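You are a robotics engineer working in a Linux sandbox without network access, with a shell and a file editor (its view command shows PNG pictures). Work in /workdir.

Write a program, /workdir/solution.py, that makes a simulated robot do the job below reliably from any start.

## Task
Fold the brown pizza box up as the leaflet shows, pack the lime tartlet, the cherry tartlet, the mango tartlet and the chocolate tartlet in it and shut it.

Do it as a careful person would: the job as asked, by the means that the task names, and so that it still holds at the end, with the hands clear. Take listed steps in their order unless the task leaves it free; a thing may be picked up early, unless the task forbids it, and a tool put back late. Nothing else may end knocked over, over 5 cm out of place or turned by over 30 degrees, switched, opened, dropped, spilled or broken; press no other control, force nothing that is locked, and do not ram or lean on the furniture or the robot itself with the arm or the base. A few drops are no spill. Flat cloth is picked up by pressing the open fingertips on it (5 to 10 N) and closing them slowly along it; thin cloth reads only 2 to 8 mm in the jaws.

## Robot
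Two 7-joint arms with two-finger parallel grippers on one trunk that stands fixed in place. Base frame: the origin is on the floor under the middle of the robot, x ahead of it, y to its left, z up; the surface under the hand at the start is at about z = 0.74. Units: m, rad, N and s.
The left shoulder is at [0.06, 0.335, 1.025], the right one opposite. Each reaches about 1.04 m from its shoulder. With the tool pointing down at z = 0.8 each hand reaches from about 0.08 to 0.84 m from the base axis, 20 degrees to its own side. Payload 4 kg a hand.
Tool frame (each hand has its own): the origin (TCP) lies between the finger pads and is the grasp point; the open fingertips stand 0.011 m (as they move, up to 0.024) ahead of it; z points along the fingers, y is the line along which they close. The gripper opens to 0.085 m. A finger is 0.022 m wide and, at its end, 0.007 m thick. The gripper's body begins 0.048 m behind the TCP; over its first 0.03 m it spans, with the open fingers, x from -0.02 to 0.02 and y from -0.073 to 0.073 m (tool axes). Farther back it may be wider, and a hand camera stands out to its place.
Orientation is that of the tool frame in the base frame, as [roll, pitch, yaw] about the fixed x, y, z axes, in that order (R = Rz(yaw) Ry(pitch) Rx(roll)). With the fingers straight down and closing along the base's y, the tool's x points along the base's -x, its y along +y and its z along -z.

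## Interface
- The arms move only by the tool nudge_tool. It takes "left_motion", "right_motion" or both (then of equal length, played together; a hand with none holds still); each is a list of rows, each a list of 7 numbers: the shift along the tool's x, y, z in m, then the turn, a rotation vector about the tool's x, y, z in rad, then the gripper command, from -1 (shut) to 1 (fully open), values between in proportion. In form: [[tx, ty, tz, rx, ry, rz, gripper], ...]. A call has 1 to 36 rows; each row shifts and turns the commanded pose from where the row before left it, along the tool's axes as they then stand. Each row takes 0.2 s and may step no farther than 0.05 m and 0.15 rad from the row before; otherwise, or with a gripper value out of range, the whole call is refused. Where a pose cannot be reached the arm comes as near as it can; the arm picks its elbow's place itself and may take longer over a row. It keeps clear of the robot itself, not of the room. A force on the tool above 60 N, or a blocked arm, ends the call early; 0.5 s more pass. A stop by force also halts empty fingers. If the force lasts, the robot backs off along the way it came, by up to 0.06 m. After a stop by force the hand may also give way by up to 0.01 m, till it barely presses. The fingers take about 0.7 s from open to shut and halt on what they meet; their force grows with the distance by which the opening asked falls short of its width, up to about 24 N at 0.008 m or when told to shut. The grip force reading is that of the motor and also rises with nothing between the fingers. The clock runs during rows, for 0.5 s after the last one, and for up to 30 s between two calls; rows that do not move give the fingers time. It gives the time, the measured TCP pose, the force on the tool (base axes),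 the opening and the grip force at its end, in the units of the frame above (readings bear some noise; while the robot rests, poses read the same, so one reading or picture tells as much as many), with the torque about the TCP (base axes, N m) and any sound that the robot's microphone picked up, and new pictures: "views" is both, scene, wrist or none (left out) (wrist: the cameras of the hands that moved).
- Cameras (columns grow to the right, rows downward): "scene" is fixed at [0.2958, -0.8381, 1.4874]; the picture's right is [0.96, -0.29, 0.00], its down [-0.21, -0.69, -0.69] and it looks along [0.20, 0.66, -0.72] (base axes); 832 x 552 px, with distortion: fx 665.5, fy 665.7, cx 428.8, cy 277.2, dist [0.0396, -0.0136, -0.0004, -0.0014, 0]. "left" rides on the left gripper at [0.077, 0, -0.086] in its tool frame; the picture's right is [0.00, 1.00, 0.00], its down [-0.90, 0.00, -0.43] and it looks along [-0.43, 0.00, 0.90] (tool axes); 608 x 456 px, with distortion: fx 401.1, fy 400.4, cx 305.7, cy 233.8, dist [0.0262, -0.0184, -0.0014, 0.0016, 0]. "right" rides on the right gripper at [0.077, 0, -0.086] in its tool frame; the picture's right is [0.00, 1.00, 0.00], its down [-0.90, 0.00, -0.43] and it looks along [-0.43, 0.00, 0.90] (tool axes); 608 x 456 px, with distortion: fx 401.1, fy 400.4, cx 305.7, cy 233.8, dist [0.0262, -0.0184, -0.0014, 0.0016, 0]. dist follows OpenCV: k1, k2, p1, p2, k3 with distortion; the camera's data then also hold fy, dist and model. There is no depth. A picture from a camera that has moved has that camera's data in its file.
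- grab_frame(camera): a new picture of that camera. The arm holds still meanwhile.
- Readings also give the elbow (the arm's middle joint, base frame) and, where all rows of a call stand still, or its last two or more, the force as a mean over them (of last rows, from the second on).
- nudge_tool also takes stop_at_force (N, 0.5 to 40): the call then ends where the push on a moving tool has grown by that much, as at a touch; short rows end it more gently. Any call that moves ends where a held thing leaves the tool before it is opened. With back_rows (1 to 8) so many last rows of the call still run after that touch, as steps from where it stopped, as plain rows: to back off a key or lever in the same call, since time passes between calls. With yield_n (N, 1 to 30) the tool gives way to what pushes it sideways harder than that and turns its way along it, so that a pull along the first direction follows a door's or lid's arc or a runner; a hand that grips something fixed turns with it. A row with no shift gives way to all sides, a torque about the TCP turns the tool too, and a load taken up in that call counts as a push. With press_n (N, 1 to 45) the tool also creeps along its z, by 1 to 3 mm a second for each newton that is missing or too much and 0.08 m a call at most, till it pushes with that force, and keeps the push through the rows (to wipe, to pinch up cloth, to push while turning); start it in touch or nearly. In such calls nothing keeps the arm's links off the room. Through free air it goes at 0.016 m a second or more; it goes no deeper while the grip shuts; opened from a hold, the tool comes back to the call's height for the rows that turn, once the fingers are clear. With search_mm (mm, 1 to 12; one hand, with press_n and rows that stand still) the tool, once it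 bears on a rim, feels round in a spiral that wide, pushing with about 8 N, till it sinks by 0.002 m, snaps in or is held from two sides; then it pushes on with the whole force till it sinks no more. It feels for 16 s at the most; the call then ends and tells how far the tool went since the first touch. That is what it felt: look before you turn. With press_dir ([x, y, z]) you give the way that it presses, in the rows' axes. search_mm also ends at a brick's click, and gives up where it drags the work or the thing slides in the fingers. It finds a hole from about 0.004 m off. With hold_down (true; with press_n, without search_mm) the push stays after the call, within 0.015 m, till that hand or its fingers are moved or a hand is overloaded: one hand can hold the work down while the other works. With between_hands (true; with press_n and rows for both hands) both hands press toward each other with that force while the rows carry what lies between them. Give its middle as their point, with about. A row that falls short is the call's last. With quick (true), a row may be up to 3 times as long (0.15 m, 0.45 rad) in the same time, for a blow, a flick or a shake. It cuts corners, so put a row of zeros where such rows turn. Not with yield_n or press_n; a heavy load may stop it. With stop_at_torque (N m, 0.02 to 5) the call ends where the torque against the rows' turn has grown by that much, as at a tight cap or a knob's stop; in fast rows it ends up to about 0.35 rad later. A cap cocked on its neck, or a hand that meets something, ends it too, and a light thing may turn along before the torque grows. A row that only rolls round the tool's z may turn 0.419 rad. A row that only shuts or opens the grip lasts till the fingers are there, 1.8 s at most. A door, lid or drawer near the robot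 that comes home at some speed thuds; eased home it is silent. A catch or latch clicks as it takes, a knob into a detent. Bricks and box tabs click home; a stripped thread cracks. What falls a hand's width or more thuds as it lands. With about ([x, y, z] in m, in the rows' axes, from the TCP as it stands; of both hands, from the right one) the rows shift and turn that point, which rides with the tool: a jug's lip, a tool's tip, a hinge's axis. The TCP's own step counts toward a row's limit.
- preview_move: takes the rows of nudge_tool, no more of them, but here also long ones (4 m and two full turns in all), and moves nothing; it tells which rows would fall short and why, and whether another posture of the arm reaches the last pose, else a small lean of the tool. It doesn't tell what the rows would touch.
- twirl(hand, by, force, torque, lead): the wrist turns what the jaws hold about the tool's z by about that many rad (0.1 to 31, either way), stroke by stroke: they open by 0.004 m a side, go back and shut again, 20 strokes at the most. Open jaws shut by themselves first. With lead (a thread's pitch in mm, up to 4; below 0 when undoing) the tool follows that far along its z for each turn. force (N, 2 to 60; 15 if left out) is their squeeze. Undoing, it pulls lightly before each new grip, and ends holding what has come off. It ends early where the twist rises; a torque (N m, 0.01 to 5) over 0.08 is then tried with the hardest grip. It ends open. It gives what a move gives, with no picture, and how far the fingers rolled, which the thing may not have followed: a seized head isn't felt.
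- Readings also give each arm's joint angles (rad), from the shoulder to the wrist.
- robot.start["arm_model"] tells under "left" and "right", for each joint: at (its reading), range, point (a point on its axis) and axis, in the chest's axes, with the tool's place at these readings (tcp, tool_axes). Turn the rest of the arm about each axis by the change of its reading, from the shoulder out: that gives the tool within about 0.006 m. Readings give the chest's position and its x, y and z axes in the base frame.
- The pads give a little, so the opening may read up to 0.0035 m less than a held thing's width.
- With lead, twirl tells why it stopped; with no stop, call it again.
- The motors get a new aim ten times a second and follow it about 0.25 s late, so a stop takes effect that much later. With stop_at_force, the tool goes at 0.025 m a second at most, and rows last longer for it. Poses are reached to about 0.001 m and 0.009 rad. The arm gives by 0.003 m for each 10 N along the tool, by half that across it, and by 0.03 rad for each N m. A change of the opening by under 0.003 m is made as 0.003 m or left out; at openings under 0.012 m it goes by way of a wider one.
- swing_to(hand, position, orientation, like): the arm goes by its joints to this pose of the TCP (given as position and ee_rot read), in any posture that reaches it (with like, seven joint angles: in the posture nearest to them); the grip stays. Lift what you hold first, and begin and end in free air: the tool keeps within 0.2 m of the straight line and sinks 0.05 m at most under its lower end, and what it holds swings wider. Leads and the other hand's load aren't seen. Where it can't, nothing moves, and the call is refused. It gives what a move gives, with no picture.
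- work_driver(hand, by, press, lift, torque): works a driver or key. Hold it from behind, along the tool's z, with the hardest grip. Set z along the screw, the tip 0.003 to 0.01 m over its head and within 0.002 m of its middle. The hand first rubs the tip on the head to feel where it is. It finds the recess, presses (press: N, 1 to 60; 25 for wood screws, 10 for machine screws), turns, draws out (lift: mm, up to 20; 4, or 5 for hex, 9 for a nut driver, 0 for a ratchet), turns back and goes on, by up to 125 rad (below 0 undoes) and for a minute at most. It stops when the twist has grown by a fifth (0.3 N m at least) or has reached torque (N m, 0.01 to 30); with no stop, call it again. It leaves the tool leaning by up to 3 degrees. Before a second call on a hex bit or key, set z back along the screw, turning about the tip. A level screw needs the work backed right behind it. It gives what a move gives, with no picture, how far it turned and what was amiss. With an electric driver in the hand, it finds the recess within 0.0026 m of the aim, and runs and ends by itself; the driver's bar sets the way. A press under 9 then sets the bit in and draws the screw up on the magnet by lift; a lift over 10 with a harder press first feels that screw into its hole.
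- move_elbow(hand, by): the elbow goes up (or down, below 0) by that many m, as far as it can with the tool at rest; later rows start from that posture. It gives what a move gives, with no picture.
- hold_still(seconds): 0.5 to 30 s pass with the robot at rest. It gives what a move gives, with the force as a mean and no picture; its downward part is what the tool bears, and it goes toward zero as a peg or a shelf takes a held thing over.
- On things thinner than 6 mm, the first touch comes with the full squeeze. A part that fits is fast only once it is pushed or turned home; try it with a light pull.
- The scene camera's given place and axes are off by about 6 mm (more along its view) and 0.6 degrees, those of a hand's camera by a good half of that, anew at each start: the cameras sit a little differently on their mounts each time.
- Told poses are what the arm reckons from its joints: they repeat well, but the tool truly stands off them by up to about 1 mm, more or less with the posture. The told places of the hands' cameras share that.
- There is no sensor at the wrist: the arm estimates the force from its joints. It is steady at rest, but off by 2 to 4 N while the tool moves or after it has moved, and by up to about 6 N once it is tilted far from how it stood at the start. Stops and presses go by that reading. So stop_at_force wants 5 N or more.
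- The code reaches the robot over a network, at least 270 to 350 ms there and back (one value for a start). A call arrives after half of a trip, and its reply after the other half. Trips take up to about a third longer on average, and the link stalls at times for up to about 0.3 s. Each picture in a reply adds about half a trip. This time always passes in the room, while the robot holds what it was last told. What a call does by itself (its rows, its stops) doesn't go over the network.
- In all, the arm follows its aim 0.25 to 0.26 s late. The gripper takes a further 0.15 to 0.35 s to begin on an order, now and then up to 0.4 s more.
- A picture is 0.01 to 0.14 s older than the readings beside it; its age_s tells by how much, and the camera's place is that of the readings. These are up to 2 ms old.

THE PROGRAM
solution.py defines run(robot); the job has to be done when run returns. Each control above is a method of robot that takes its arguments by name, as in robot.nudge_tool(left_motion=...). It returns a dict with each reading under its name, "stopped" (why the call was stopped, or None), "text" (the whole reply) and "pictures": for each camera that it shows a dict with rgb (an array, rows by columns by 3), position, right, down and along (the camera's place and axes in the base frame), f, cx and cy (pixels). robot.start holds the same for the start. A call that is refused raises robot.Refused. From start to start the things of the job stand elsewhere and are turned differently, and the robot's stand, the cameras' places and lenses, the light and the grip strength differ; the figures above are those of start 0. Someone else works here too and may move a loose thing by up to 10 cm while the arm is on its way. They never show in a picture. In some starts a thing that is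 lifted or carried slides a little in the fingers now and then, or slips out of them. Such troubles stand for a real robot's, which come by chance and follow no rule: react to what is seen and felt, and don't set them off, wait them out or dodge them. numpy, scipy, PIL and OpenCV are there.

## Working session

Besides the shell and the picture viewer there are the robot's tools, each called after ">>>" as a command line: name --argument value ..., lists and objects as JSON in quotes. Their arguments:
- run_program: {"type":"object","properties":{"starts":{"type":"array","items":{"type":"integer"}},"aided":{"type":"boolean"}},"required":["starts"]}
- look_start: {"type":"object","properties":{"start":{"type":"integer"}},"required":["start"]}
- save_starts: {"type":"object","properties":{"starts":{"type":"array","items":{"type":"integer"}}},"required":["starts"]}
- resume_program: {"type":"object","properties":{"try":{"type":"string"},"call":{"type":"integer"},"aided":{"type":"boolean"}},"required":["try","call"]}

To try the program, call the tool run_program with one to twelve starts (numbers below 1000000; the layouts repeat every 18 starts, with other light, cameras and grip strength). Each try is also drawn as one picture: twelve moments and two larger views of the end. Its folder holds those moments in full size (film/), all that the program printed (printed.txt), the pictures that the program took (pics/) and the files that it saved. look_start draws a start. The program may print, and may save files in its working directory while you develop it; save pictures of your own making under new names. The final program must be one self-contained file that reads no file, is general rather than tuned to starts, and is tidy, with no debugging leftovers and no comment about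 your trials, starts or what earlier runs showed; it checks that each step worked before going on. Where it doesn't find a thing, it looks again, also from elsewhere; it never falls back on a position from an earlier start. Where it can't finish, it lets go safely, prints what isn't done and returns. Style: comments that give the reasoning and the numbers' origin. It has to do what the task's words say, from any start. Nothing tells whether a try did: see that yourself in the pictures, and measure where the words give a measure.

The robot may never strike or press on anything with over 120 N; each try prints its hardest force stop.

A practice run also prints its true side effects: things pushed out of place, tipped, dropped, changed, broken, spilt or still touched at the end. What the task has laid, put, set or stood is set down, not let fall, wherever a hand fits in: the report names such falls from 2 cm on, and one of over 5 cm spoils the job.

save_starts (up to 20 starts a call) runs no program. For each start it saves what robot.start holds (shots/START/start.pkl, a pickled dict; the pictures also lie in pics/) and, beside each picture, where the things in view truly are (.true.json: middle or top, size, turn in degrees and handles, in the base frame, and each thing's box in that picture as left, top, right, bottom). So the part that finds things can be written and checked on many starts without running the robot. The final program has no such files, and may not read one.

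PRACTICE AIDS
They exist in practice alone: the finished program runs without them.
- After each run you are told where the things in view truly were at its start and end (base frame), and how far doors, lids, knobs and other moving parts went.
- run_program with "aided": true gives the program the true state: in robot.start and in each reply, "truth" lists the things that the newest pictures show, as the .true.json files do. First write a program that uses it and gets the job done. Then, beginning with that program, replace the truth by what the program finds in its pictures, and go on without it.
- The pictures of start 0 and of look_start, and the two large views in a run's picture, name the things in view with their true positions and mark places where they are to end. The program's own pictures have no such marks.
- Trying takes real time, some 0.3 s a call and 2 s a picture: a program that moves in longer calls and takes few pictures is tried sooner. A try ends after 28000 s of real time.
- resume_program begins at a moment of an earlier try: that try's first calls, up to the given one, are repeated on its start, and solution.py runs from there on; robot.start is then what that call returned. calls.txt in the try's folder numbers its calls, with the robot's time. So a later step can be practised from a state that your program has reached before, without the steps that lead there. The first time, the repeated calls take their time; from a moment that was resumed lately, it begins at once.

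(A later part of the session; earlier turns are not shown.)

>>> run_program --starts '[11,13,7,1]' --aided true

```text
start 11: the program ran to its end; ended at 337 s after 93 calls; force stops 0; side effects: none; picture: runs/068_start11/film.png
truly, at the start (base frame, m): brown pizza box middle [0.594, 0.064, 0.741], turned 168.0 degrees; lime tartlet middle [0.614, 0.391, 0.755], turned 145.0 degrees; brown pizza box inside top [0.594, 0.062, 0.743], turned 168.0 degrees; cherry tartlet middle [0.48, -0.336, 0.755], turned 38.0 degrees; mango tartlet middle [0.799, 0.408, 0.755], turned -168.0 degrees; chocolate tartlet middle [0.679, -0.344, 0.755], turned -90.0 degrees; brown pizza box right front ear middle [0.509, 0.205, 0.741], turned to -0.0 degrees (shut 90.0, open 0.0); brown pizza box lid middle [0.546, -0.162, 0.741], turned to 0.0 degrees (shut 90.0, open 0.0); brown pizza box lid flap middle [0.524, -0.269, 0.741], turned to 0.0 degrees (shut 90.0, open 0.0); brown pizza box right lid wing middle [0.444, -0.144, 0.741], turned to 0.0 degrees (shut 90.0, open 0.0); brown pizza box wall top middle [0.624, 0.204, 0.741], turned to 0.0 degrees (shut 90.0, open 0.0); brown pizza box front wall middle [0.619, 0.179, 0.741], turned to -0.0 degrees (shut 90.0, open 0.0); brown pizza box inner wall middle [0.629, 0.228, 0.741], turned to 0.0 degrees (shut 90.0, open 0.0); brown pizza box right side middle [0.484, 0.087, 0.741], turned to 0.0 degrees (shut 90.0, open 0.0); brown pizza box left lid wing middle [0.647, -0.187, 0.741], turned to 0.0 degrees (shut 90.0, open 0.0); brown pizza box back wall middle [0.57, -0.052, 0.741], turned to -0.0 degrees (shut 90.0, open 0.0)
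truly, at the end (base frame, m): brown pizza box middle [0.55, 0.07, 0.742], turned 180.0 degrees; lime tartlet middle [0.614, 0.391, 0.755], turned 145.0 degrees; brown pizza box inside top [0.55, 0.068, 0.743], turned 180.0 degrees; cherry tartlet middle [0.48, -0.336, 0.755], turned 38.0 degrees; mango tartlet middle [0.799, 0.408, 0.755], turned -168.0 degrees; chocolate tartlet middle [0.679, -0.344, 0.755], turned -90.0 degrees; brown pizza box left front ear middle [0.617, 0.166, 0.766], turned to 84.8 degrees (shut 90.0, open 0.0); brown pizza box right front ear middle [0.484, 0.167, 0.765], turned to 83.7 degrees (shut 90.0, open 0.0); brown pizza box lid middle [0.548, -0.161, 0.742], turned to -0.1 degrees (shut 90.0, open 0.0); brown pizza box left side middle [0.643, 0.07, 0.763], turned to 84.1 degrees (shut 90.0, open 0.0); brown pizza box right side middle [0.457, 0.071, 0.763], turned to 86.0 degrees (shut 90.0, open 0.0); brown pizza box front wall middle [0.55, 0.188, 0.742], turned to -0.0 degrees (shut 90.0, open 0.0); brown pizza box lid flap middle [0.548, -0.27, 0.741], turned to 0.0 degrees (shut 90.0, open 0.0); brown pizza box wall top middle [0.55, 0.213, 0.742], turned to 0.5 degrees (shut 90.0, open 0.0); brown pizza box inner wall middle [0.55, 0.238, 0.742], turned to -0.1 degrees (shut 90.0, open 0.0); brown pizza box left lid wing middle [0.652, -0.165, 0.742], turned to 0.0 degrees (shut 90.0, open 0.0)
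truly, parts that move: brown pizza box right front ear turns from 90 (shut) to 0 (open) degrees: -0 at the start, -27.9 to 144.6 on the way, 83.7 at the end; brown pizza box lid turns from 90 (shut) to 0 (open) degrees: 0 at the start, -0.3 to 0.2 on the way, -0.1 at the end; brown pizza box lid flap turns from 90 (shut) to 0 (open) degrees: 0 at the start, 0 to 0 on the way, 0 at the end; brown pizza box right lid wing turns from 90 (shut) to 0 (open) degrees: 0 at the start, 0 to 0 on the way, 0 at the end; brown pizza box wall top turns from 90 (shut) to 0 (open) degrees: 0 at the start, -0.3 to 13.5 on the way, 0.5 at the end; brown pizza box front wall turns from 90 (shut) to 0 (open) degrees: -0 at the start, -0.1 to 14.8 on the way, -0 at the end; brown pizza box inner wall turns from 90 (shut) to 0 (open) degrees: 0 at the start, -0.1 to 12.1 on the way, -0.1 at the end; brown pizza box right side turns from 90 (shut) to 0 (open) degrees: 0 at the start, 0 to 146.4 on the way, 86 at the end
[79]   trouble: the front wall did not lock
[93]   trouble: the front wall did not lock
[93] FAILED 6 lock the front wall

start 13: the program ran to its end; ended at 335 s after 93 calls; force stops 0; side effects: none; picture: runs/068_start13/film.png
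truly, at the start (base frame, m): brown pizza box middle [0.594, 0.038, 0.741], turned 21.0 degrees; lime tartlet middle [0.524, 0.456, 0.755], turned 36.0 degrees; brown pizza box inside top [0.593, 0.039, 0.743], turned 21.0 degrees; cherry tartlet middle [0.521, -0.352, 0.755], turned 170.0 degrees; mango tartlet middle [0.764, 0.333, 0.755], turned -83.0 degrees; chocolate tartlet middle [0.637, -0.342, 0.755], turned -146.0 degrees; brown pizza box lid middle [0.51, 0.253, 0.741], turned to 0.0 degrees (shut 90.0, open 0.0); brown pizza box left lid wing middle [0.412, 0.218, 0.741], turned to 0.0 degrees (shut 90.0, open 0.0); brown pizza box lid flap middle [0.471, 0.354, 0.741], turned to 0.0 degrees (shut 90.0, open 0.0); brown pizza box right lid wing middle [0.606, 0.293, 0.741], turned to 0.0 degrees (shut 90.0, open 0.0); brown pizza box back wall middle [0.551, 0.148, 0.741], turned to -0.0 degrees (shut 90.0, open 0.0); brown pizza box left front ear middle [0.532, -0.116, 0.741], turned to 0.0 degrees (shut 90.0, open 0.0); brown pizza box left back ear middle [0.446, 0.106, 0.741], turned to 0.0 degrees (shut 90.0, open 0.0); brown pizza box right back ear middle [0.656, 0.188, 0.741], turned to 0.0 degrees (shut 90.0, open 0.0); brown pizza box inner wall middle [0.654, -0.119, 0.741], turned to 0.0 degrees (shut 90.0, open 0.0); brown pizza box wall top middle [0.646, -0.096, 0.741], turned to 0.0 degrees (shut 90.0, open 0.0)
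truly, at the end (base frame, m): brown pizza box middle [0.546, -0.069, 0.742], turned 0.0 degrees; lime tartlet middle [0.524, 0.456, 0.755], turned 36.0 degrees; brown pizza box inside top [0.546, -0.067, 0.743], turned 0.0 degrees; cherry tartlet middle [0.521, -0.352, 0.755], turned 170.0 degrees; mango tartlet middle [0.764, 0.333, 0.755], turned -83.0 degrees; chocolate tartlet middle [0.637, -0.342, 0.755], turned -146.0 degrees; brown pizza box right front ear middle [0.612, -0.166, 0.765], turned to 82.3 degrees (shut 90.0, open 0.0); brown pizza box left front ear middle [0.479, -0.165, 0.765], turned to 83.8 degrees (shut 90.0, open 0.0); brown pizza box lid middle [0.547, 0.162, 0.742], turned to -0.2 degrees (shut 90.0, open 0.0); brown pizza box right side middle [0.639, -0.069, 0.763], turned to 84.7 degrees (shut 90.0, open 0.0); brown pizza box left side middle [0.453, -0.069, 0.763], turned to 85.2 degrees (shut 90.0, open 0.0); brown pizza box front wall middle [0.545, -0.187, 0.742], turned to -0.0 degrees (shut 90.0, open 0.0); brown pizza box wall top middle [0.545, -0.212, 0.742], turned to 4.1 degrees (shut 90.0, open 0.0); brown pizza box lid flap middle [0.547, 0.271, 0.742], turned to 0.0 degrees (shut 90.0, open 0.0); brown pizza box inner wall middle [0.545, -0.237, 0.743], turned to -1.5 degrees (shut 90.0, open 0.0); brown pizza box left lid wing middle [0.443, 0.166, 0.742], turned to 0.0 degrees (shut 90.0, open 0.0)
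truly, parts that move: brown pizza box lid turns from 90 (shut) to 0 (open) degrees: 0 at the start, -0.4 to 0.1 on the way, -0.2 at the end; brown pizza box left lid wing turns from 90 (shut) to 0 (open) degrees: 0 at the start, 0 to 0 on the way, 0 at the end; brown pizza box lid flap turns from 90 (shut) to 0 (open) degrees: 0 at the start, 0 to 0 on the way, 0 at the end; brown pizza box right lid wing turns from 90 (shut) to 0 (open) degrees: 0 at the start, 0 to 0 on the way, 0 at the end; brown pizza box back wall turns from 90 (shut) to 0 (open) degrees: -0 at the start, -0.2 to 0.4 on the way, 0.2 at the end; brown pizza box left front ear turns from 90 (shut) to 0 (open) degrees: 0 at the start, -27.9 to 145.5 on the way, 83.8 at the end; brown pizza box left back ear turns from 90 (shut) to 0 (open) degrees: 0 at the start, -27.9 to 144.5 on the way, 83.6 at the end; brown pizza box right back ear turns from 90 (shut) to 0 (open) degrees: 0 at the start, -29.1 to 142.4 on the way, 82.3 at the end
[79]   trouble: the front wall did not lock
[93]   trouble: the front wall did not lock
[93] FAILED 6 lock the front wall

start 7: the program ran to its end; ended at 389 s after 108 calls; force stops 0; side effects: none; picture: runs/068_start7/film.png
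truly, at the start (base frame, m): brown pizza box middle [0.612, -0.091, 0.741], turned -18.0 degrees; lime tartlet middle [0.529, 0.313, 0.755], turned -98.0 degrees; brown pizza box inside top [0.612, -0.089, 0.743], turned -18.0 degrees; cherry tartlet middle [0.615, -0.412, 0.755], turned 63.0 degrees; mango tartlet middle [0.789, 0.321, 0.755], turned -4.0 degrees; chocolate tartlet middle [0.737, -0.52, 0.755], turned -149.0 degrees; brown pizza box inner wall middle [0.559, -0.25, 0.741], turned to 0.0 degrees (shut 90.0, open 0.0); brown pizza box left lid wing middle [0.586, 0.164, 0.741], turned to 0.0 degrees (shut 90.0, open 0.0); brown pizza box wall top middle [0.567, -0.227, 0.741], turned to 0.0 degrees (shut 90.0, open 0.0); brown pizza box left back ear middle [0.541, 0.056, 0.741], turned to 0.0 degrees (shut 90.0, open 0.0); brown pizza box front wall middle [0.575, -0.203, 0.741], turned to -0.0 degrees (shut 90.0, open 0.0); brown pizza box left front ear middle [0.467, -0.17, 0.741], turned to 0.0 degrees (shut 90.0, open 0.0); brown pizza box right front ear middle [0.681, -0.241, 0.741], turned to 0.0 degrees (shut 90.0, open 0.0); brown pizza box lid middle [0.684, 0.129, 0.741], turned to 0.0 degrees (shut 90.0, open 0.0); brown pizza box lid flap middle [0.718, 0.232, 0.741], turned to 0.0 degrees (shut 90.0, open 0.0); brown pizza box back wall middle [0.649, 0.021, 0.741], turned to -0.0 degrees (shut 90.0, open 0.0)
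truly, at the end (base frame, m): brown pizza box middle [0.521, -0.086, 0.742], turned 0.0 degrees; lime tartlet middle [0.549, 0.354, 0.755], turned -98.0 degrees; brown pizza box inside top [0.521, -0.084, 0.743], turned 0.0 degrees; cherry tartlet middle [0.615, -0.412, 0.755], turned 63.0 degrees; mango tartlet middle [0.789, 0.321, 0.755], turned -4.0 degrees; chocolate tartlet middle [0.737, -0.52, 0.755], turned -149.0 degrees; brown pizza box right front ear middle [0.587, -0.183, 0.765], turned to 82.5 degrees (shut 90.0, open 0.0); brown pizza box left front ear middle [0.454, -0.181, 0.765], turned to 85.3 degrees (shut 90.0, open 0.0); brown pizza box lid middle [0.522, 0.146, 0.742], turned to -0.2 degrees (shut 90.0, open 0.0); brown pizza box right side middle [0.614, -0.086, 0.763], turned to 84.9 degrees (shut 90.0, open 0.0); brown pizza box left side middle [0.427, -0.085, 0.763], turned to 85.5 degrees (shut 90.0, open 0.0); brown pizza box front wall middle [0.52, -0.204, 0.742], turned to -0.0 degrees (shut 90.0, open 0.0); brown pizza box wall top middle [0.52, -0.229, 0.742], turned to 4.0 degrees (shut 90.0, open 0.0); brown pizza box lid flap middle [0.522, 0.254, 0.742], turned to 0.0 degrees (shut 90.0, open 0.0); brown pizza box inner wall middle [0.52, -0.253, 0.743], turned to -1.4 degrees (shut 90.0, open 0.0); brown pizza box left lid wing middle [0.418, 0.149, 0.742], turned to 0.0 degrees (shut 90.0, open 0.0)
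truly, parts that move: brown pizza box inner wall turns from 90 (shut) to 0 (open) degrees: 0 at the start, -1.5 to 11.6 on the way, -1.4 at the end; brown pizza box left lid wing turns from 90 (shut) to 0 (open) degrees: 0 at the start, 0 to 0 on the way, 0 at the end; brown pizza box wall top turns from 90 (shut) to 0 (open) degrees: 0 at the start, 0 to 13 on the way, 4 at the end; brown pizza box left back ear turns from 90 (shut) to 0 (open) degrees: 0 at the start, -28 to 144.7 on the way, 83.8 at the end; brown pizza box front wall turns from 90 (shut) to 0 (open) degrees: -0 at the start, -0.2 to 14.9 on the way, -0 at the end; brown pizza box left front ear turns from 90 (shut) to 0 (open) degrees: 0 at the start, -28 to 147.3 on the way, 85.3 at the end; brown pizza box right front ear turns from 90 (shut) to 0 (open) degrees: 0 at the start, -27.9 to 143.3 on the way, 82.5 at the end; brown pizza box lid turns from 90 (shut) to 0 (open) degrees: 0 at the start, -0.2 to 0.2 on the way, -0.2 at the end
[94]   trouble: the front wall did not lock
[108]   trouble: the front wall did not lock
[108] FAILED 6 lock the front wall

start 1: the program ran to its end; ended at 714 s after 246 calls; force stops 0; side effects: tartlet was dropped, not set down; lime tartlet was let fall 5 cm into its place; picture: runs/068_start1/film.png
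truly, at the start (base frame, m): brown pizza box middle [0.507, -0.097, 0.741], turned 6.0 degrees; lime tartlet middle [0.431, 0.328, 0.755], turned 153.0 degrees; brown pizza box inside top [0.507, -0.095, 0.743], turned 6.0 degrees; cherry tartlet middle [0.34, -0.35, 0.755], turned 63.0 degrees; mango tartlet middle [0.617, 0.35, 0.755], turned -73.0 degrees; chocolate tartlet middle [0.653, -0.421, 0.755], turned 80.0 degrees; brown pizza box front wall middle [0.52, -0.215, 0.741], turned to -0.0 degrees (shut 90.0, open 0.0); brown pizza box wall top middle [0.522, -0.239, 0.741], turned to 0.0 degrees (shut 90.0, open 0.0); brown pizza box inner wall middle [0.525, -0.264, 0.741], turned to 0.0 degrees (shut 90.0, open 0.0); brown pizza box left front ear middle [0.407, -0.228, 0.741], turned to -0.0 degrees (shut 90.0, open 0.0); brown pizza box right front ear middle [0.632, -0.205, 0.741], turned to -0.0 degrees (shut 90.0, open 0.0); brown pizza box left side middle [0.395, -0.109, 0.741], turned to 0.0 degrees (shut 90.0, open 0.0); brown pizza box right side middle [0.62, -0.085, 0.741], turned to 0.0 degrees (shut 90.0, open 0.0); brown pizza box lid middle [0.483, 0.133, 0.741], turned to 0.0 degrees (shut 90.0, open 0.0); brown pizza box left lid wing middle [0.38, 0.125, 0.741], turned to 0.0 degrees (shut 90.0, open 0.0); brown pizza box lid flap middle [0.472, 0.241, 0.741], turned to 0.0 degrees (shut 90.0, open 0.0)
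truly, at the end (base frame, m): brown pizza box middle [0.5, -0.098, 0.741], turned 1.0 degrees; lime tartlet middle [0.515, -0.047, 0.758], turned 176.0 degrees; brown pizza box inside top [0.5, -0.096, 0.743], turned 1.0 degrees; cherry tartlet middle [0.537, -0.132, 0.758], turned 62.0 degrees; mango tartlet middle [0.464, -0.062, 0.758], turned -87.0 degrees; chocolate tartlet middle [0.466, -0.133, 0.758], turned 79.0 degrees; brown pizza box lid flap middle [0.495, 0.119, 0.939], turned to 66.7 degrees (shut 90.0, open 0.0); brown pizza box wall top middle [0.503, -0.192, 0.785], turned to 89.5 degrees (shut 90.0, open 0.0); brown pizza box lid middle [0.496, 0.079, 0.848], turned to 14.3 degrees (shut 90.0, open 0.0); brown pizza box front wall middle [0.503, -0.195, 0.763], turned to 89.3 degrees (shut 90.0, open 0.0); brown pizza box right lid wing middle [0.582, 0.069, 0.859], turned to 93.4 degrees (shut 90.0, open 0.0); brown pizza box left lid wing middle [0.41, 0.065, 0.859], turned to 94.3 degrees (shut 90.0, open 0.0); brown pizza box left side middle [0.409, -0.1, 0.763], turned to 89.1 degrees (shut 90.0, open 0.0); brown pizza box right side middle [0.592, -0.096, 0.763], turned to 89.1 degrees (shut 90.0, open 0.0); brown pizza box left back ear middle [0.43, -0.005, 0.763], turned to 85.0 degrees (shut 90.0, open 0.0); brown pizza box back wall middle [0.497, 0.014, 0.756], turned to 43.1 degrees (shut 90.0, open 0.0)
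truly, parts that move: brown pizza box front wall turns from 90 (shut) to 0 (open) degrees: -0 at the start, -0.1 to 91 on the way, 89.3 at the end; brown pizza box wall top turns from 90 (shut) to 0 (open) degrees: 0 at the start, 0 to 97.5 on the way, 89.5 at the end; brown pizza box inner wall turns from 90 (shut) to 0 (open) degrees: 0 at the start, 0 to 103.3 on the way, 89.5 at the end; brown pizza box left front ear turns from 90 (shut) to 0 (open) degrees: -0 at the start, -27.9 to 145.1 on the way, 89.5 at the end; brown pizza box right front ear turns from 90 (shut) to 0 (open) degrees: -0 at the start, -27.9 to 143.6 on the way, 89.5 at the end; brown pizza box left side turns from 90 (shut) to 0 (open) degrees: 0 at the start, 0 to 146.2 on the way, 89.1 at the end; brown pizza box right side turns from 90 (shut) to 0 (open) degrees: 0 at the start, 0 to 146.4 on the way, 89.1 at the end; brown pizza box lid turns from 90 (shut) to 0 (open) degrees: 0 at the start, -0.8 to 32.1 on the way, 14.3 at the end
[194]   trouble: a move ended early (stopped in row 30 (left hand): the held thing left the tool; the commanded pose is now the measured one)
[230]   trouble: a move ended early (stopped in row 6 (left hand): the held thing left the tool; the commanded pose is now the measured one)
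[238]   trouble: not in sight: the cherry tartlet
[246]   trouble: not in sight: the cherry tartlet
[246] FAILED 12 pack the tartlets
```

```bash
cd /workdir; for s in 11 13 7 1; do echo == $s; sed -n '/STEP 1 /,/STEP 2/p' runs/068_start$s/log.txt | grep -v refine| cut -c1-170; done; for s in 11 13 1; do echo == $s; sed -n '/STEP 6/,/STEP 7/p' runs/068_start$s/log.txt | cut -c1-170 | head -22; done
```

```text
== 11
[3] STEP 1 slide the blank into reach
[4] 19s move<travel:1385 l[525.5 243.9  99.2] F[-0.6  0.4 -1.5] r[ 690.7 -116.6  100.4] F[-1.2  0.8  1.4]
[5] 27s move<slide_box:1385 l[444.1 235.2  49.4] F[-0.9  1.   0.7] r[670.4 -77.5  26.8] F[2.1 2.9 1.3]
[6] 29s move<slide_box:1385 l[445.2 234.8  70.7] F[0.2 0.  0.8] r[671.2 -77.2  70.7] F[1.2 1.  0.7]
[7] 32s move<travel:1385 l[ 546.8 -136.7  230.3] F[-0.9  0.5 -0.9] r[546.7 187.7 230.1] F[-1.3 -1.4  3.5]
[7]   LOOK box[553.8  73.7  -0.4] err[ 1.8 -1.3] yaw0.0 bias0.0 | 
[7] END 1 32s box[553.8  73.7  -0.4] err[ 1.8 -1.3] yaw0.0
[7] STEP 2 fold the near side
== 13
[3] STEP 1 slide the blank into reach
[4] 19s move<travel:1385 l[658.7 229.3  99.9] F[-0.7  0.3 -0.5] r[ 553.3 -152.8   99.4] F[-1.3  0.3 -1.3]
[5] 27s move<slide_box:1385 l[664.4  75.8  -0.3] F[ 0.3 -3.6 -6.1] r[ 450.4 -230.     0. ] F[-4.  -4.3 -6.1]
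[6] 30s move<slide_box:1385 l[670.4  78.3  71. ] F[1.1 0.  0.3] r[ 445.1 -235.8   69.8] F[ 0.5 -0.4 -0.3]
[7] 33s move<travel:1385 l[546.5 188.2 230.6] F[-0.9  0.8 -1.4] r[ 547.8 -137.6  229.6] F[-0.3 -2.2 -1. ]
[7]   LOOK box[549.5 -74.4  -0. ] err[-0.5 -0.4] yaw0.0 bias0.0 | 
[7] END 1 33s box[549.5 -74.4  -0. ] err[-0.5 -0.4] yaw0.0
[7] STEP 2 fold the near side
== 7
[4] STEP 1 slide the blank into reach
[5] 35s move<travel:1385 l[600.6 329.9 350.2] F[-0.9 -0.7  0.4] r[ 430.2 -429.2  259.3] F[ 0.1 -0.2  0.3]
[6] 39s move<travel:1385 l[528.1 313.3  63.6] F[-0.9 -0.8  0.3] g84.8/0.0 r[ 430.3 -429.1  259.4] F[-0.1 -0.8  1.1]
[7] 42s move<pick:1385 l[527.7 316.7  51.8] F[ 0.4 -0.3 -0.6] g70.0/0.1 r[ 430.3 -429.1  259.4] F[ 0.  -0.6  1.1]
[8] 44s move<pick:1385 l[527.5 316.2   3.3] F[-1.2  0.1 -2.6] g70.0/0.1 r[ 430.3 -429.   259.4] F[-0.2 -0.8  0.7]
[9] 47s move<pick:1385 l[527.9 317.    3.9] F[0.1 0.2 0.5] g56.8/0.1 r[ 430.3 -429.1  259.4] F[-0.3 -0.7  0.8]
[10] 49s move<pick:1385 l[527.8 316.4   3.8] F[-0.7  0.1  1.3] g52.4/0.2 r[ 430.3 -429.1  259.4] F[-0.2 -0.6  0.8]
[11] 50s move<pick:1385 l[527.8 316.4   4.2] F[-0.7  0.3  0.8] g55.2/0.0 r[ 430.3 -429.   259.4] F[-0.2 -0.5  0.8]
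[12] 53s move<pick:1385 l[527.6 316.6   6.2] F[-0.8  0.4  0.9] g60.0/0.2 r[ 430.3 -429.   259.4] F[-0.1 -0.6  1.1] stopped in row 4 (left hand): the held thing left the t
[13] 54s move<pick:1385 l[527.6 316.5   4.9] F[-0.7  0.3  0.8] g54.0/0.0 r[ 430.3 -429.1  259.4] F[-0.3 -0.7  1. ]
[14] 56s move<pick:1385 l[527.7 316.5   4.2] F[0.8 0.2 0.6] g51.2/6.2 r[ 430.3 -429.1  259.4] F[-0.5 -0.7  0.8]
[15] 58s move<carry:1385 l[548.5 354.8  14.2] F[0.4 0.6 0.5] g51.2/6.2 r[ 430.3 -429.   259.4] F[-0.6 -0.7  1. ]
[16] 60s move<carry:1385 l[547.7 354.3   4. ] F[-0.6  0.6 -1.3] g51.2/6.2 r[ 430.3 -429.1  259.4] F[-0.1 -0.6  0.8]
[17] 63s move<let_go:1385 l[547.4 354.1  69.5] F[0.  0.4 1. ] g63.2/0.1 r[ 430.4 -429.   259.4] F[-0.3 -0.8  1. ]
[18] 66s move<travel:1385 l[667.4 165.2 229.8] F[-0.3 -0.6  1.4] r[ 591.4 -148.6  230. ] F[ 1.   0.9 -1.3]
[18]   LOOK box[611.2 -90.1 -18.4] err[-0.8  0.9] yaw-18.0 bias0.0 | 
[19] 72s move<travel:1385 l[769.7  23.4 102.9] F[-1.3 -0.4  0.3] r[ 459.2 -212.4  100.7] F[-0.3 -0.4 -0.5]
[20] 80s move<slide_box:1385 l[648.9  56.3   0.5] F[-5.   1.6 -6.1] r[ 427.3 -243.8    0.1] F[-0.6 -4.3 -6.7]
[21] 83s move<slide_box:1385 l[647.8  62.2  70.5] F[-0.2 -1.3  1.6] r[ 422.1 -250.1   70.7] F[ 1.1 -0.7 -1.3]
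[22] 87s move<travel:1385 l[524.6 172.1 230.7] F[-1.   0.6  0.7] r[ 523.8 -151.8  230.9] F[1.4 0.8 1. ]
[22]   LOOK box[525.6 -89.8  -0.5] err[-0.4  1.2] yaw0.0 bias0.0 | 
[22] END 1 87s box[525.6 -89.8  -0.5] err[-0.4  1.2] yaw0.0
[22] STEP 2 fold the near side
== 1
[3] STEP 1 slide the blank into reach
[4] 19s move<travel:1385 l[360.6  45.8  99.7] F[-0.6 -0.3  1.2] r[ 628.1 -248.   100. ] F[0.2 1.  0.5]
[5] 26s move<slide_box:1385 l[380.1  56.6  69.9] F[-0.5 -1.1 -1. ] r[ 606.3 -257.2   70.6] F[1.1 1.6 0.2]
[6] 29s move<travel:1385 l[503.8 165.9 230.2] F[ 1.6  1.  -0.4] r[ 504.6 -158.2  230.4] F[-0.3  0.5  1.5]
[6]   LOOK box[502.7 -95.    0.5] err[-0.3  1. ] yaw1.0 bias0.0 | 
[6] END 1 29s box[502.7 -95.    0.5] err[-0.3  1. ] yaw1.0
[6] STEP 2 fold the near side
== 11
[58] STEP 6 lock the front wall
[59] 231s move<travel:1385 l[  -0.4 -206.3  120.5] F[-0.6 -0.6 -0.8] r[ -0.1  78.8 120.2] F[-0.4 -3.5  3.2]
[60] 233s move<approach:1385 l[   0.2 -205.5    7.9] F[ 0.1  0.1 -1.5] r[-0.6 79.5 12.9] F[ 2.1 -4.   1.5]
[61] 235s move<start_fold:1385 l[  -1.7 -204.7   -0.1] F[ 1.  -0.7 -4.6] r[-0.2 79.6  3. ] F[ -0.7  -4.1 -29.6]
[62] 238s move<bite:1385 l[  -1.5 -199.7   -0.2] F[ 1.1 13.1 -4.8] r[-0.3 79.7  3. ] F[ -0.6  -4.8 -30.4]
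[63] 240s move<bite:1385 l[  -1.4 -198.8    2.8] F[ 1.3 11.  -1.5] r[-0.3 80.7  3. ] F[ -0.3  -5.5 -30.7]
[64] 242s move<bite:1385 l[  -0.9 -202.5    1.4] F[-1.  -1.4 -1.1] r[-0.3 80.8  3. ] F[ -0.4  -5.2 -30.4]
[65] 245s move<bite:1385 l[  -0.8 -198.5    0. ] F[-1.5  9.8 -4.6] r[-0.3 80.7  3. ] F[ -0.4  -5.3 -30.4]
[66] 252s move<bite:1385 l[  -1.  -187.5   39.6] F[-0.5  8.2 -1.8] r[-0.4 80.6  3.1] F[ -0.2  -6.  -30.6]
[67] 254s move<bite:1385 l[  -1.1 -202.    15.4] F[ 0.9 -2.5  0. ] r[-0.4 80.6  3.1] F[ -0.1  -6.  -30.8]
[68] 261s move<push_up:1385 l[ -0.8 -97.3  83.7] F[ 0.4 -0.1 -0.3] r[-0.5 80.5  3.1] F[ -0.2  -5.8 -30.5]
[69] 264s move<roll:1385 l[ -2.1 -68.5  58.6] F[-0.5 -0.8 -1.3] r[-0.4 80.5  3. ] F[ -0.3  -3.7 -31.7]
[70] 266s move<roll:1385 l[ -2.6 -47.8  38.3] F[-1.   0.8 -1.5] r[-0.5 80.4  3. ] F[  0.5  -3.2 -33.6]
[71] 268s move<roll:1385 l[ -2.  -54.9  19.2] F[-1.6 -0.6 -1.5] r[-0.5 80.4  3. ] F[  0.5  -3.2 -33.7]
[72] 270s move<roll:1385 l[ -0.5 -66.3   8. ] F[-2.5  0.  -0.1] r[-0.5 80.4  2.9] F[  1.1   2.4 -39. ]
[73] 273s move<roll:1385 l[  0.6 -86.9   5.4] F[-0.4  0.4 -2.6] r[-0.5 80.6  2.8] F[  1.9   9.  -44.9]
[74] 276s move<roll:1385 l[   0.  -103.9    4.7] F[-1.1 -1.5 -1.4] r[-0.5 81.3  2.9] F[  2.9  13.  -45.3]
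[75] 280s move<roll:1385 l[   0.1 -115.    11.4] F[-0.4 -0.1 -1.9] r[-0.4 81.9  3.2] F[  0.3   3.6 -35. ]
[76] 283s move<roll:1385 l[  -1.5 -114.8    2.3] F[  1.5   1.2 -35.4] r[-0.3 81.9  3.2] F[ -0.6   2.2 -31.2]
[77] 286s move<roll:1385 l[  0.1 -77.7  70.9] F[-0.9  0.   0.6] r[-0.4 81.9  3.3] F[ -0.3  -3.6 -25.5]
[78] 289s move<leave:1385 l[   0.4 -113.5  110.2] F[-0.4 -1.  -1.1] r[ -1.  117.4 109.4] F[ 0.8 -1.6  1.9]
[79] 293s move<travel:1385 l[ 552.9 -136.2  230.5] F[-1.   0.1 -0.3] r[551.4 188.2 229.2] F[ 0.7 -2.5  0.3]
== 13
[58] STEP 6 lock the front wall
[59] 231s move<travel:1385 l[  0.   80.6 119.6] F[ 0.6  0.7 -0.7] r[   0.1 -206.   120.8] F[-0.2 -3.1 -0.5]
[60] 233s move<approach:1385 l[-0.3 79.7 13. ] F[ 0.6 -0.3 -1.1] r[  -0.3 -206.2    8. ] F[-1.1 -0.7 -0.8]
[61] 235s move<start_fold:1385 l[ 0.4 79.8  3.4] F[  0.   -1.5 -30.9] r[  -1.3 -204.3    0.1] F[-1.6 -1.3 -6.4]
[62] 238s move<bite:1385 l[ 0.4 79.9  3.4] F[  0.   -1.6 -31.2] r[  -1.3 -198.2   -0.3] F[-0.8 11.6 -4.9]
[63] 240s move<bite:1385 l[ 0.4 79.3  3.5] F[ -0.1  -1.4 -31.5] r[  -1.2 -198.5    2.3] F[-1.6 11.3  0.1]
[64] 242s move<bite:1385 l[ 0.3 79.5  3.5] F[  0.   -1.5 -31.7] r[  -0.5 -203.4    0.9] F[-0.2 -1.5  1.4]
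[65] 245s move<bite:1385 l[ 0.3 79.5  3.5] F[  0.   -1.5 -31.5] r[  -0.9 -198.5   -0.2] F[-0.8 10.9 -6. ]
[66] 251s move<bite:1385 l[ 0.1 79.5  3. ] F[  0.4  -2.2 -31.9] r[  -0.6 -187.7   38.6] F[ 0.2  7.6 -3.1]
[67] 253s move<bite:1385 l[ 0.1 79.5  3.1] F[  0.4  -2.3 -31.9] r[  -0.4 -201.9   14.2] F[-0.6 -2.7 -1. ]
[68] 261s move<push_up:1385 l[ 0.1 79.5  3.1] F[  0.4  -2.  -31.8] r[ -0.9 -96.6  82.9] F[0.5 1.1 0.1]
[69] 264s move<roll:1385 l[-0.  79.4  3. ] F[  0.8  -1.6 -34.8] r[ -1.  -68.3  58.9] F[-0.4 -0.7 -1. ]
[70] 266s move<roll:1385 l[ 0.1 79.4  3. ] F[  1.5   0.4 -35.9] r[ -1.2 -47.9  38.5] F[-1.9 -0.7 -1.3]
[71] 268s move<roll:1385 l[ 0.1 79.4  3. ] F[  1.3   0.6 -35.8] r[ -0.9 -55.3  19.5] F[-0.5 -1.1 -1.3]
[72] 270s move<roll:1385 l[ 0.  79.5  2.8] F[  1.9   5.9 -43.4] r[ -0.2 -66.3   7.7] F[-0.6 -3.5 -1.1]
[73] 273s move<roll:1385 l[ 0.  79.7  2.8] F[  0.7  12.7 -46.6] r[  0.5 -86.9   5.5] F[-0.4 -2.  -1.8]
[74] 276s move<roll:1385 l[-0.1 80.2  2.8] F[  1.3  15.7 -47.1] r[   0.4 -104.1    4.8] F[-0.2 -3.4 -0.6]
[75] 280s move<roll:1385 l[-0.3 81.3  3.1] F[  0.6   7.2 -37.8] r[   0.7 -115.2   11. ] F[ 0.8 -2.1  0.3]
[76] 283s move<roll:1385 l[-0.3 81.4  3.2] F[  0.7   4.9 -34.5] r[  -0.6 -115.3    2.5] F[  0.7  -0.9 -33.9]
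[77] 286s move<roll:1385 l[-0.3 81.3  3.3] F[  1.4  -1.9 -29.6] r[  0.  -78.1  70. ] F[-1.2 -1.7 -0.3]
[78] 288s move<leave:1385 l[ -0.6 116.4 109.7] F[ 1.1  1.2 -0.9] r[   0.8 -113.7  110.1] F[-1.  -2.8 -0.7]
[79] 292s move<travel:1385 l[547.6 187.1 229.6] F[ 0.8  0.7 -0.3] r[ 546.8 -136.8  230.1] F[-2.1 -0.6  0.8]
== 1
[57] STEP 6 lock the front wall
[58] 228s move<travel:1385 l[ -0.3  80.2 120. ] F[-2.3 -0.3  2. ] r[  -0.3 -206.2  120.6] F[ 0.9  1.2 -0.2]
[59] 230s move<approach:1385 l[-0.  80.7 12.9] F[-0.4  1.7  1.4] r[  -0.2 -206.7    7.5] F[-1.   1.5 -0.3]
[60] 231s move<start_fold:1385 l[ 0.3 80.7  2.9] F[ -2.6  -1.3 -29.9] r[  -0.4 -205.2    0. ] F[ 0.9  1.5 -3.8]
[61] 234s move<bite:1385 l[ 0.3 80.6  2.9] F[ -2.9  -1.6 -29.9] r[  -0.7 -198.8    0. ] F[ 0.  11.4 -1.5]
[62] 236s move<bite:1385 l[ 0.2 80.6  3. ] F[ -2.6  -2.1 -30.6] r[  -0.5 -198.6    1.9] F[ 0.8 11.5  0. ]
[63] 239s move<bite:1385 l[ 0.2 80.7  3. ] F[ -2.9  -1.7 -30.6] r[  -0.5 -203.3    1. ] F[0.7 0.5 0.3]
[64] 242s move<bite:1385 l[ 0.2 80.7  3. ] F[ -2.6  -2.2 -30.5] r[  -0.4 -198.8   -0.1] F[ 0.5 12.6 -5.6]
[65] 248s move<bite:1385 l[ 0.1 80.6  3. ] F[ -2.2  -2.6 -31.3] r[  -0.5 -188.2   38.9] F[1.6 8.1 0. ]
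[66] 250s move<bite:1385 l[ 0.1 80.6  3. ] F[ -2.3  -2.3 -31. ] r[  -0.1 -202.4   14.1] F[ 0.5 -0.8  0. ]
[67] 257s move<push_up:1385 l[ 0.1 80.6  3. ] F[ -2.2  -2.3 -30.7] r[ -0.1 -98.1  83.5] F[-0.6  1.9 -1.4]
[68] 260s move<roll:1385 l[ 0.  80.6  2.9] F[ -2.2  -2.2 -32.6] r[ -0.8 -68.3  59.9] F[-0.6  2.9 -3. ]
[69] 262s move<roll:1385 l[ 0.  80.6  2.8] F[ -1.8   0.5 -33.8] r[ -0.4 -47.8  41.5] F[-0.3  2.3 -6.7]
[70] 264s move<roll:1385 l[ 0.  80.5  2.9] F[ -1.6   0.3 -34.2] r[ -0.7 -52.9  20.5] F[ 0.6 -0.3 -4. ]
[71] 266s move<roll:1385 l[ 0.  80.6  2.8] F[ -0.8   6.3 -41.3] r[ -0.6 -62.6   8.9] F[-0.8 -2.1 -3.7]
[72] 268s move<roll:1385 l[-0.1 80.5  2.8] F[ -4.2  13.4 -43. ] r[ -0.6 -64.9   8.1] F[  1.1 -23.5  -3. ]
[73] 271s move<roll:1385 l[-0.1 79.4  2.7] F[ -2.7  18.1 -42.9] r[  0.7 -80.8   9.1] F[ -0.1 -27.6  -4.2]
[74] 275s move<roll:1385 l[ 0.1 79.1  2.9] F[ -5.5   9.1 -33.2] r[ -5.6 -80.7   9.8] F[  7.2 -11.5  -0.5]
[75] 279s move<roll:1385 l[ 0.1 79.   2.9] F[ -5.7   7.5 -28.6] r[ -1.8 -80.9   2.9] F[  0.9  -9.9 -31.8] heard: click, click
[76] 282s move<roll:1385 l[ 0.  79.   3.1] F[ -3.7   1.4 -23.9] r[  1.1 -55.1  69.1] F[0.6 0.9 0.3]
[77] 285s move<leave:1385 l[ -0.8 126.3 110.4] F[-2.1  0.3  2.9] r[   1.9 -104.   108.9] F[ 0.6  1.3 -0.3]
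[78] 288s move<travel:1385 l[499.2 166.7 230.3] F[0.3 0.1 1.9] r[ 501.7 -157.1  229.1] F[0.4 0.2 0.3]
```

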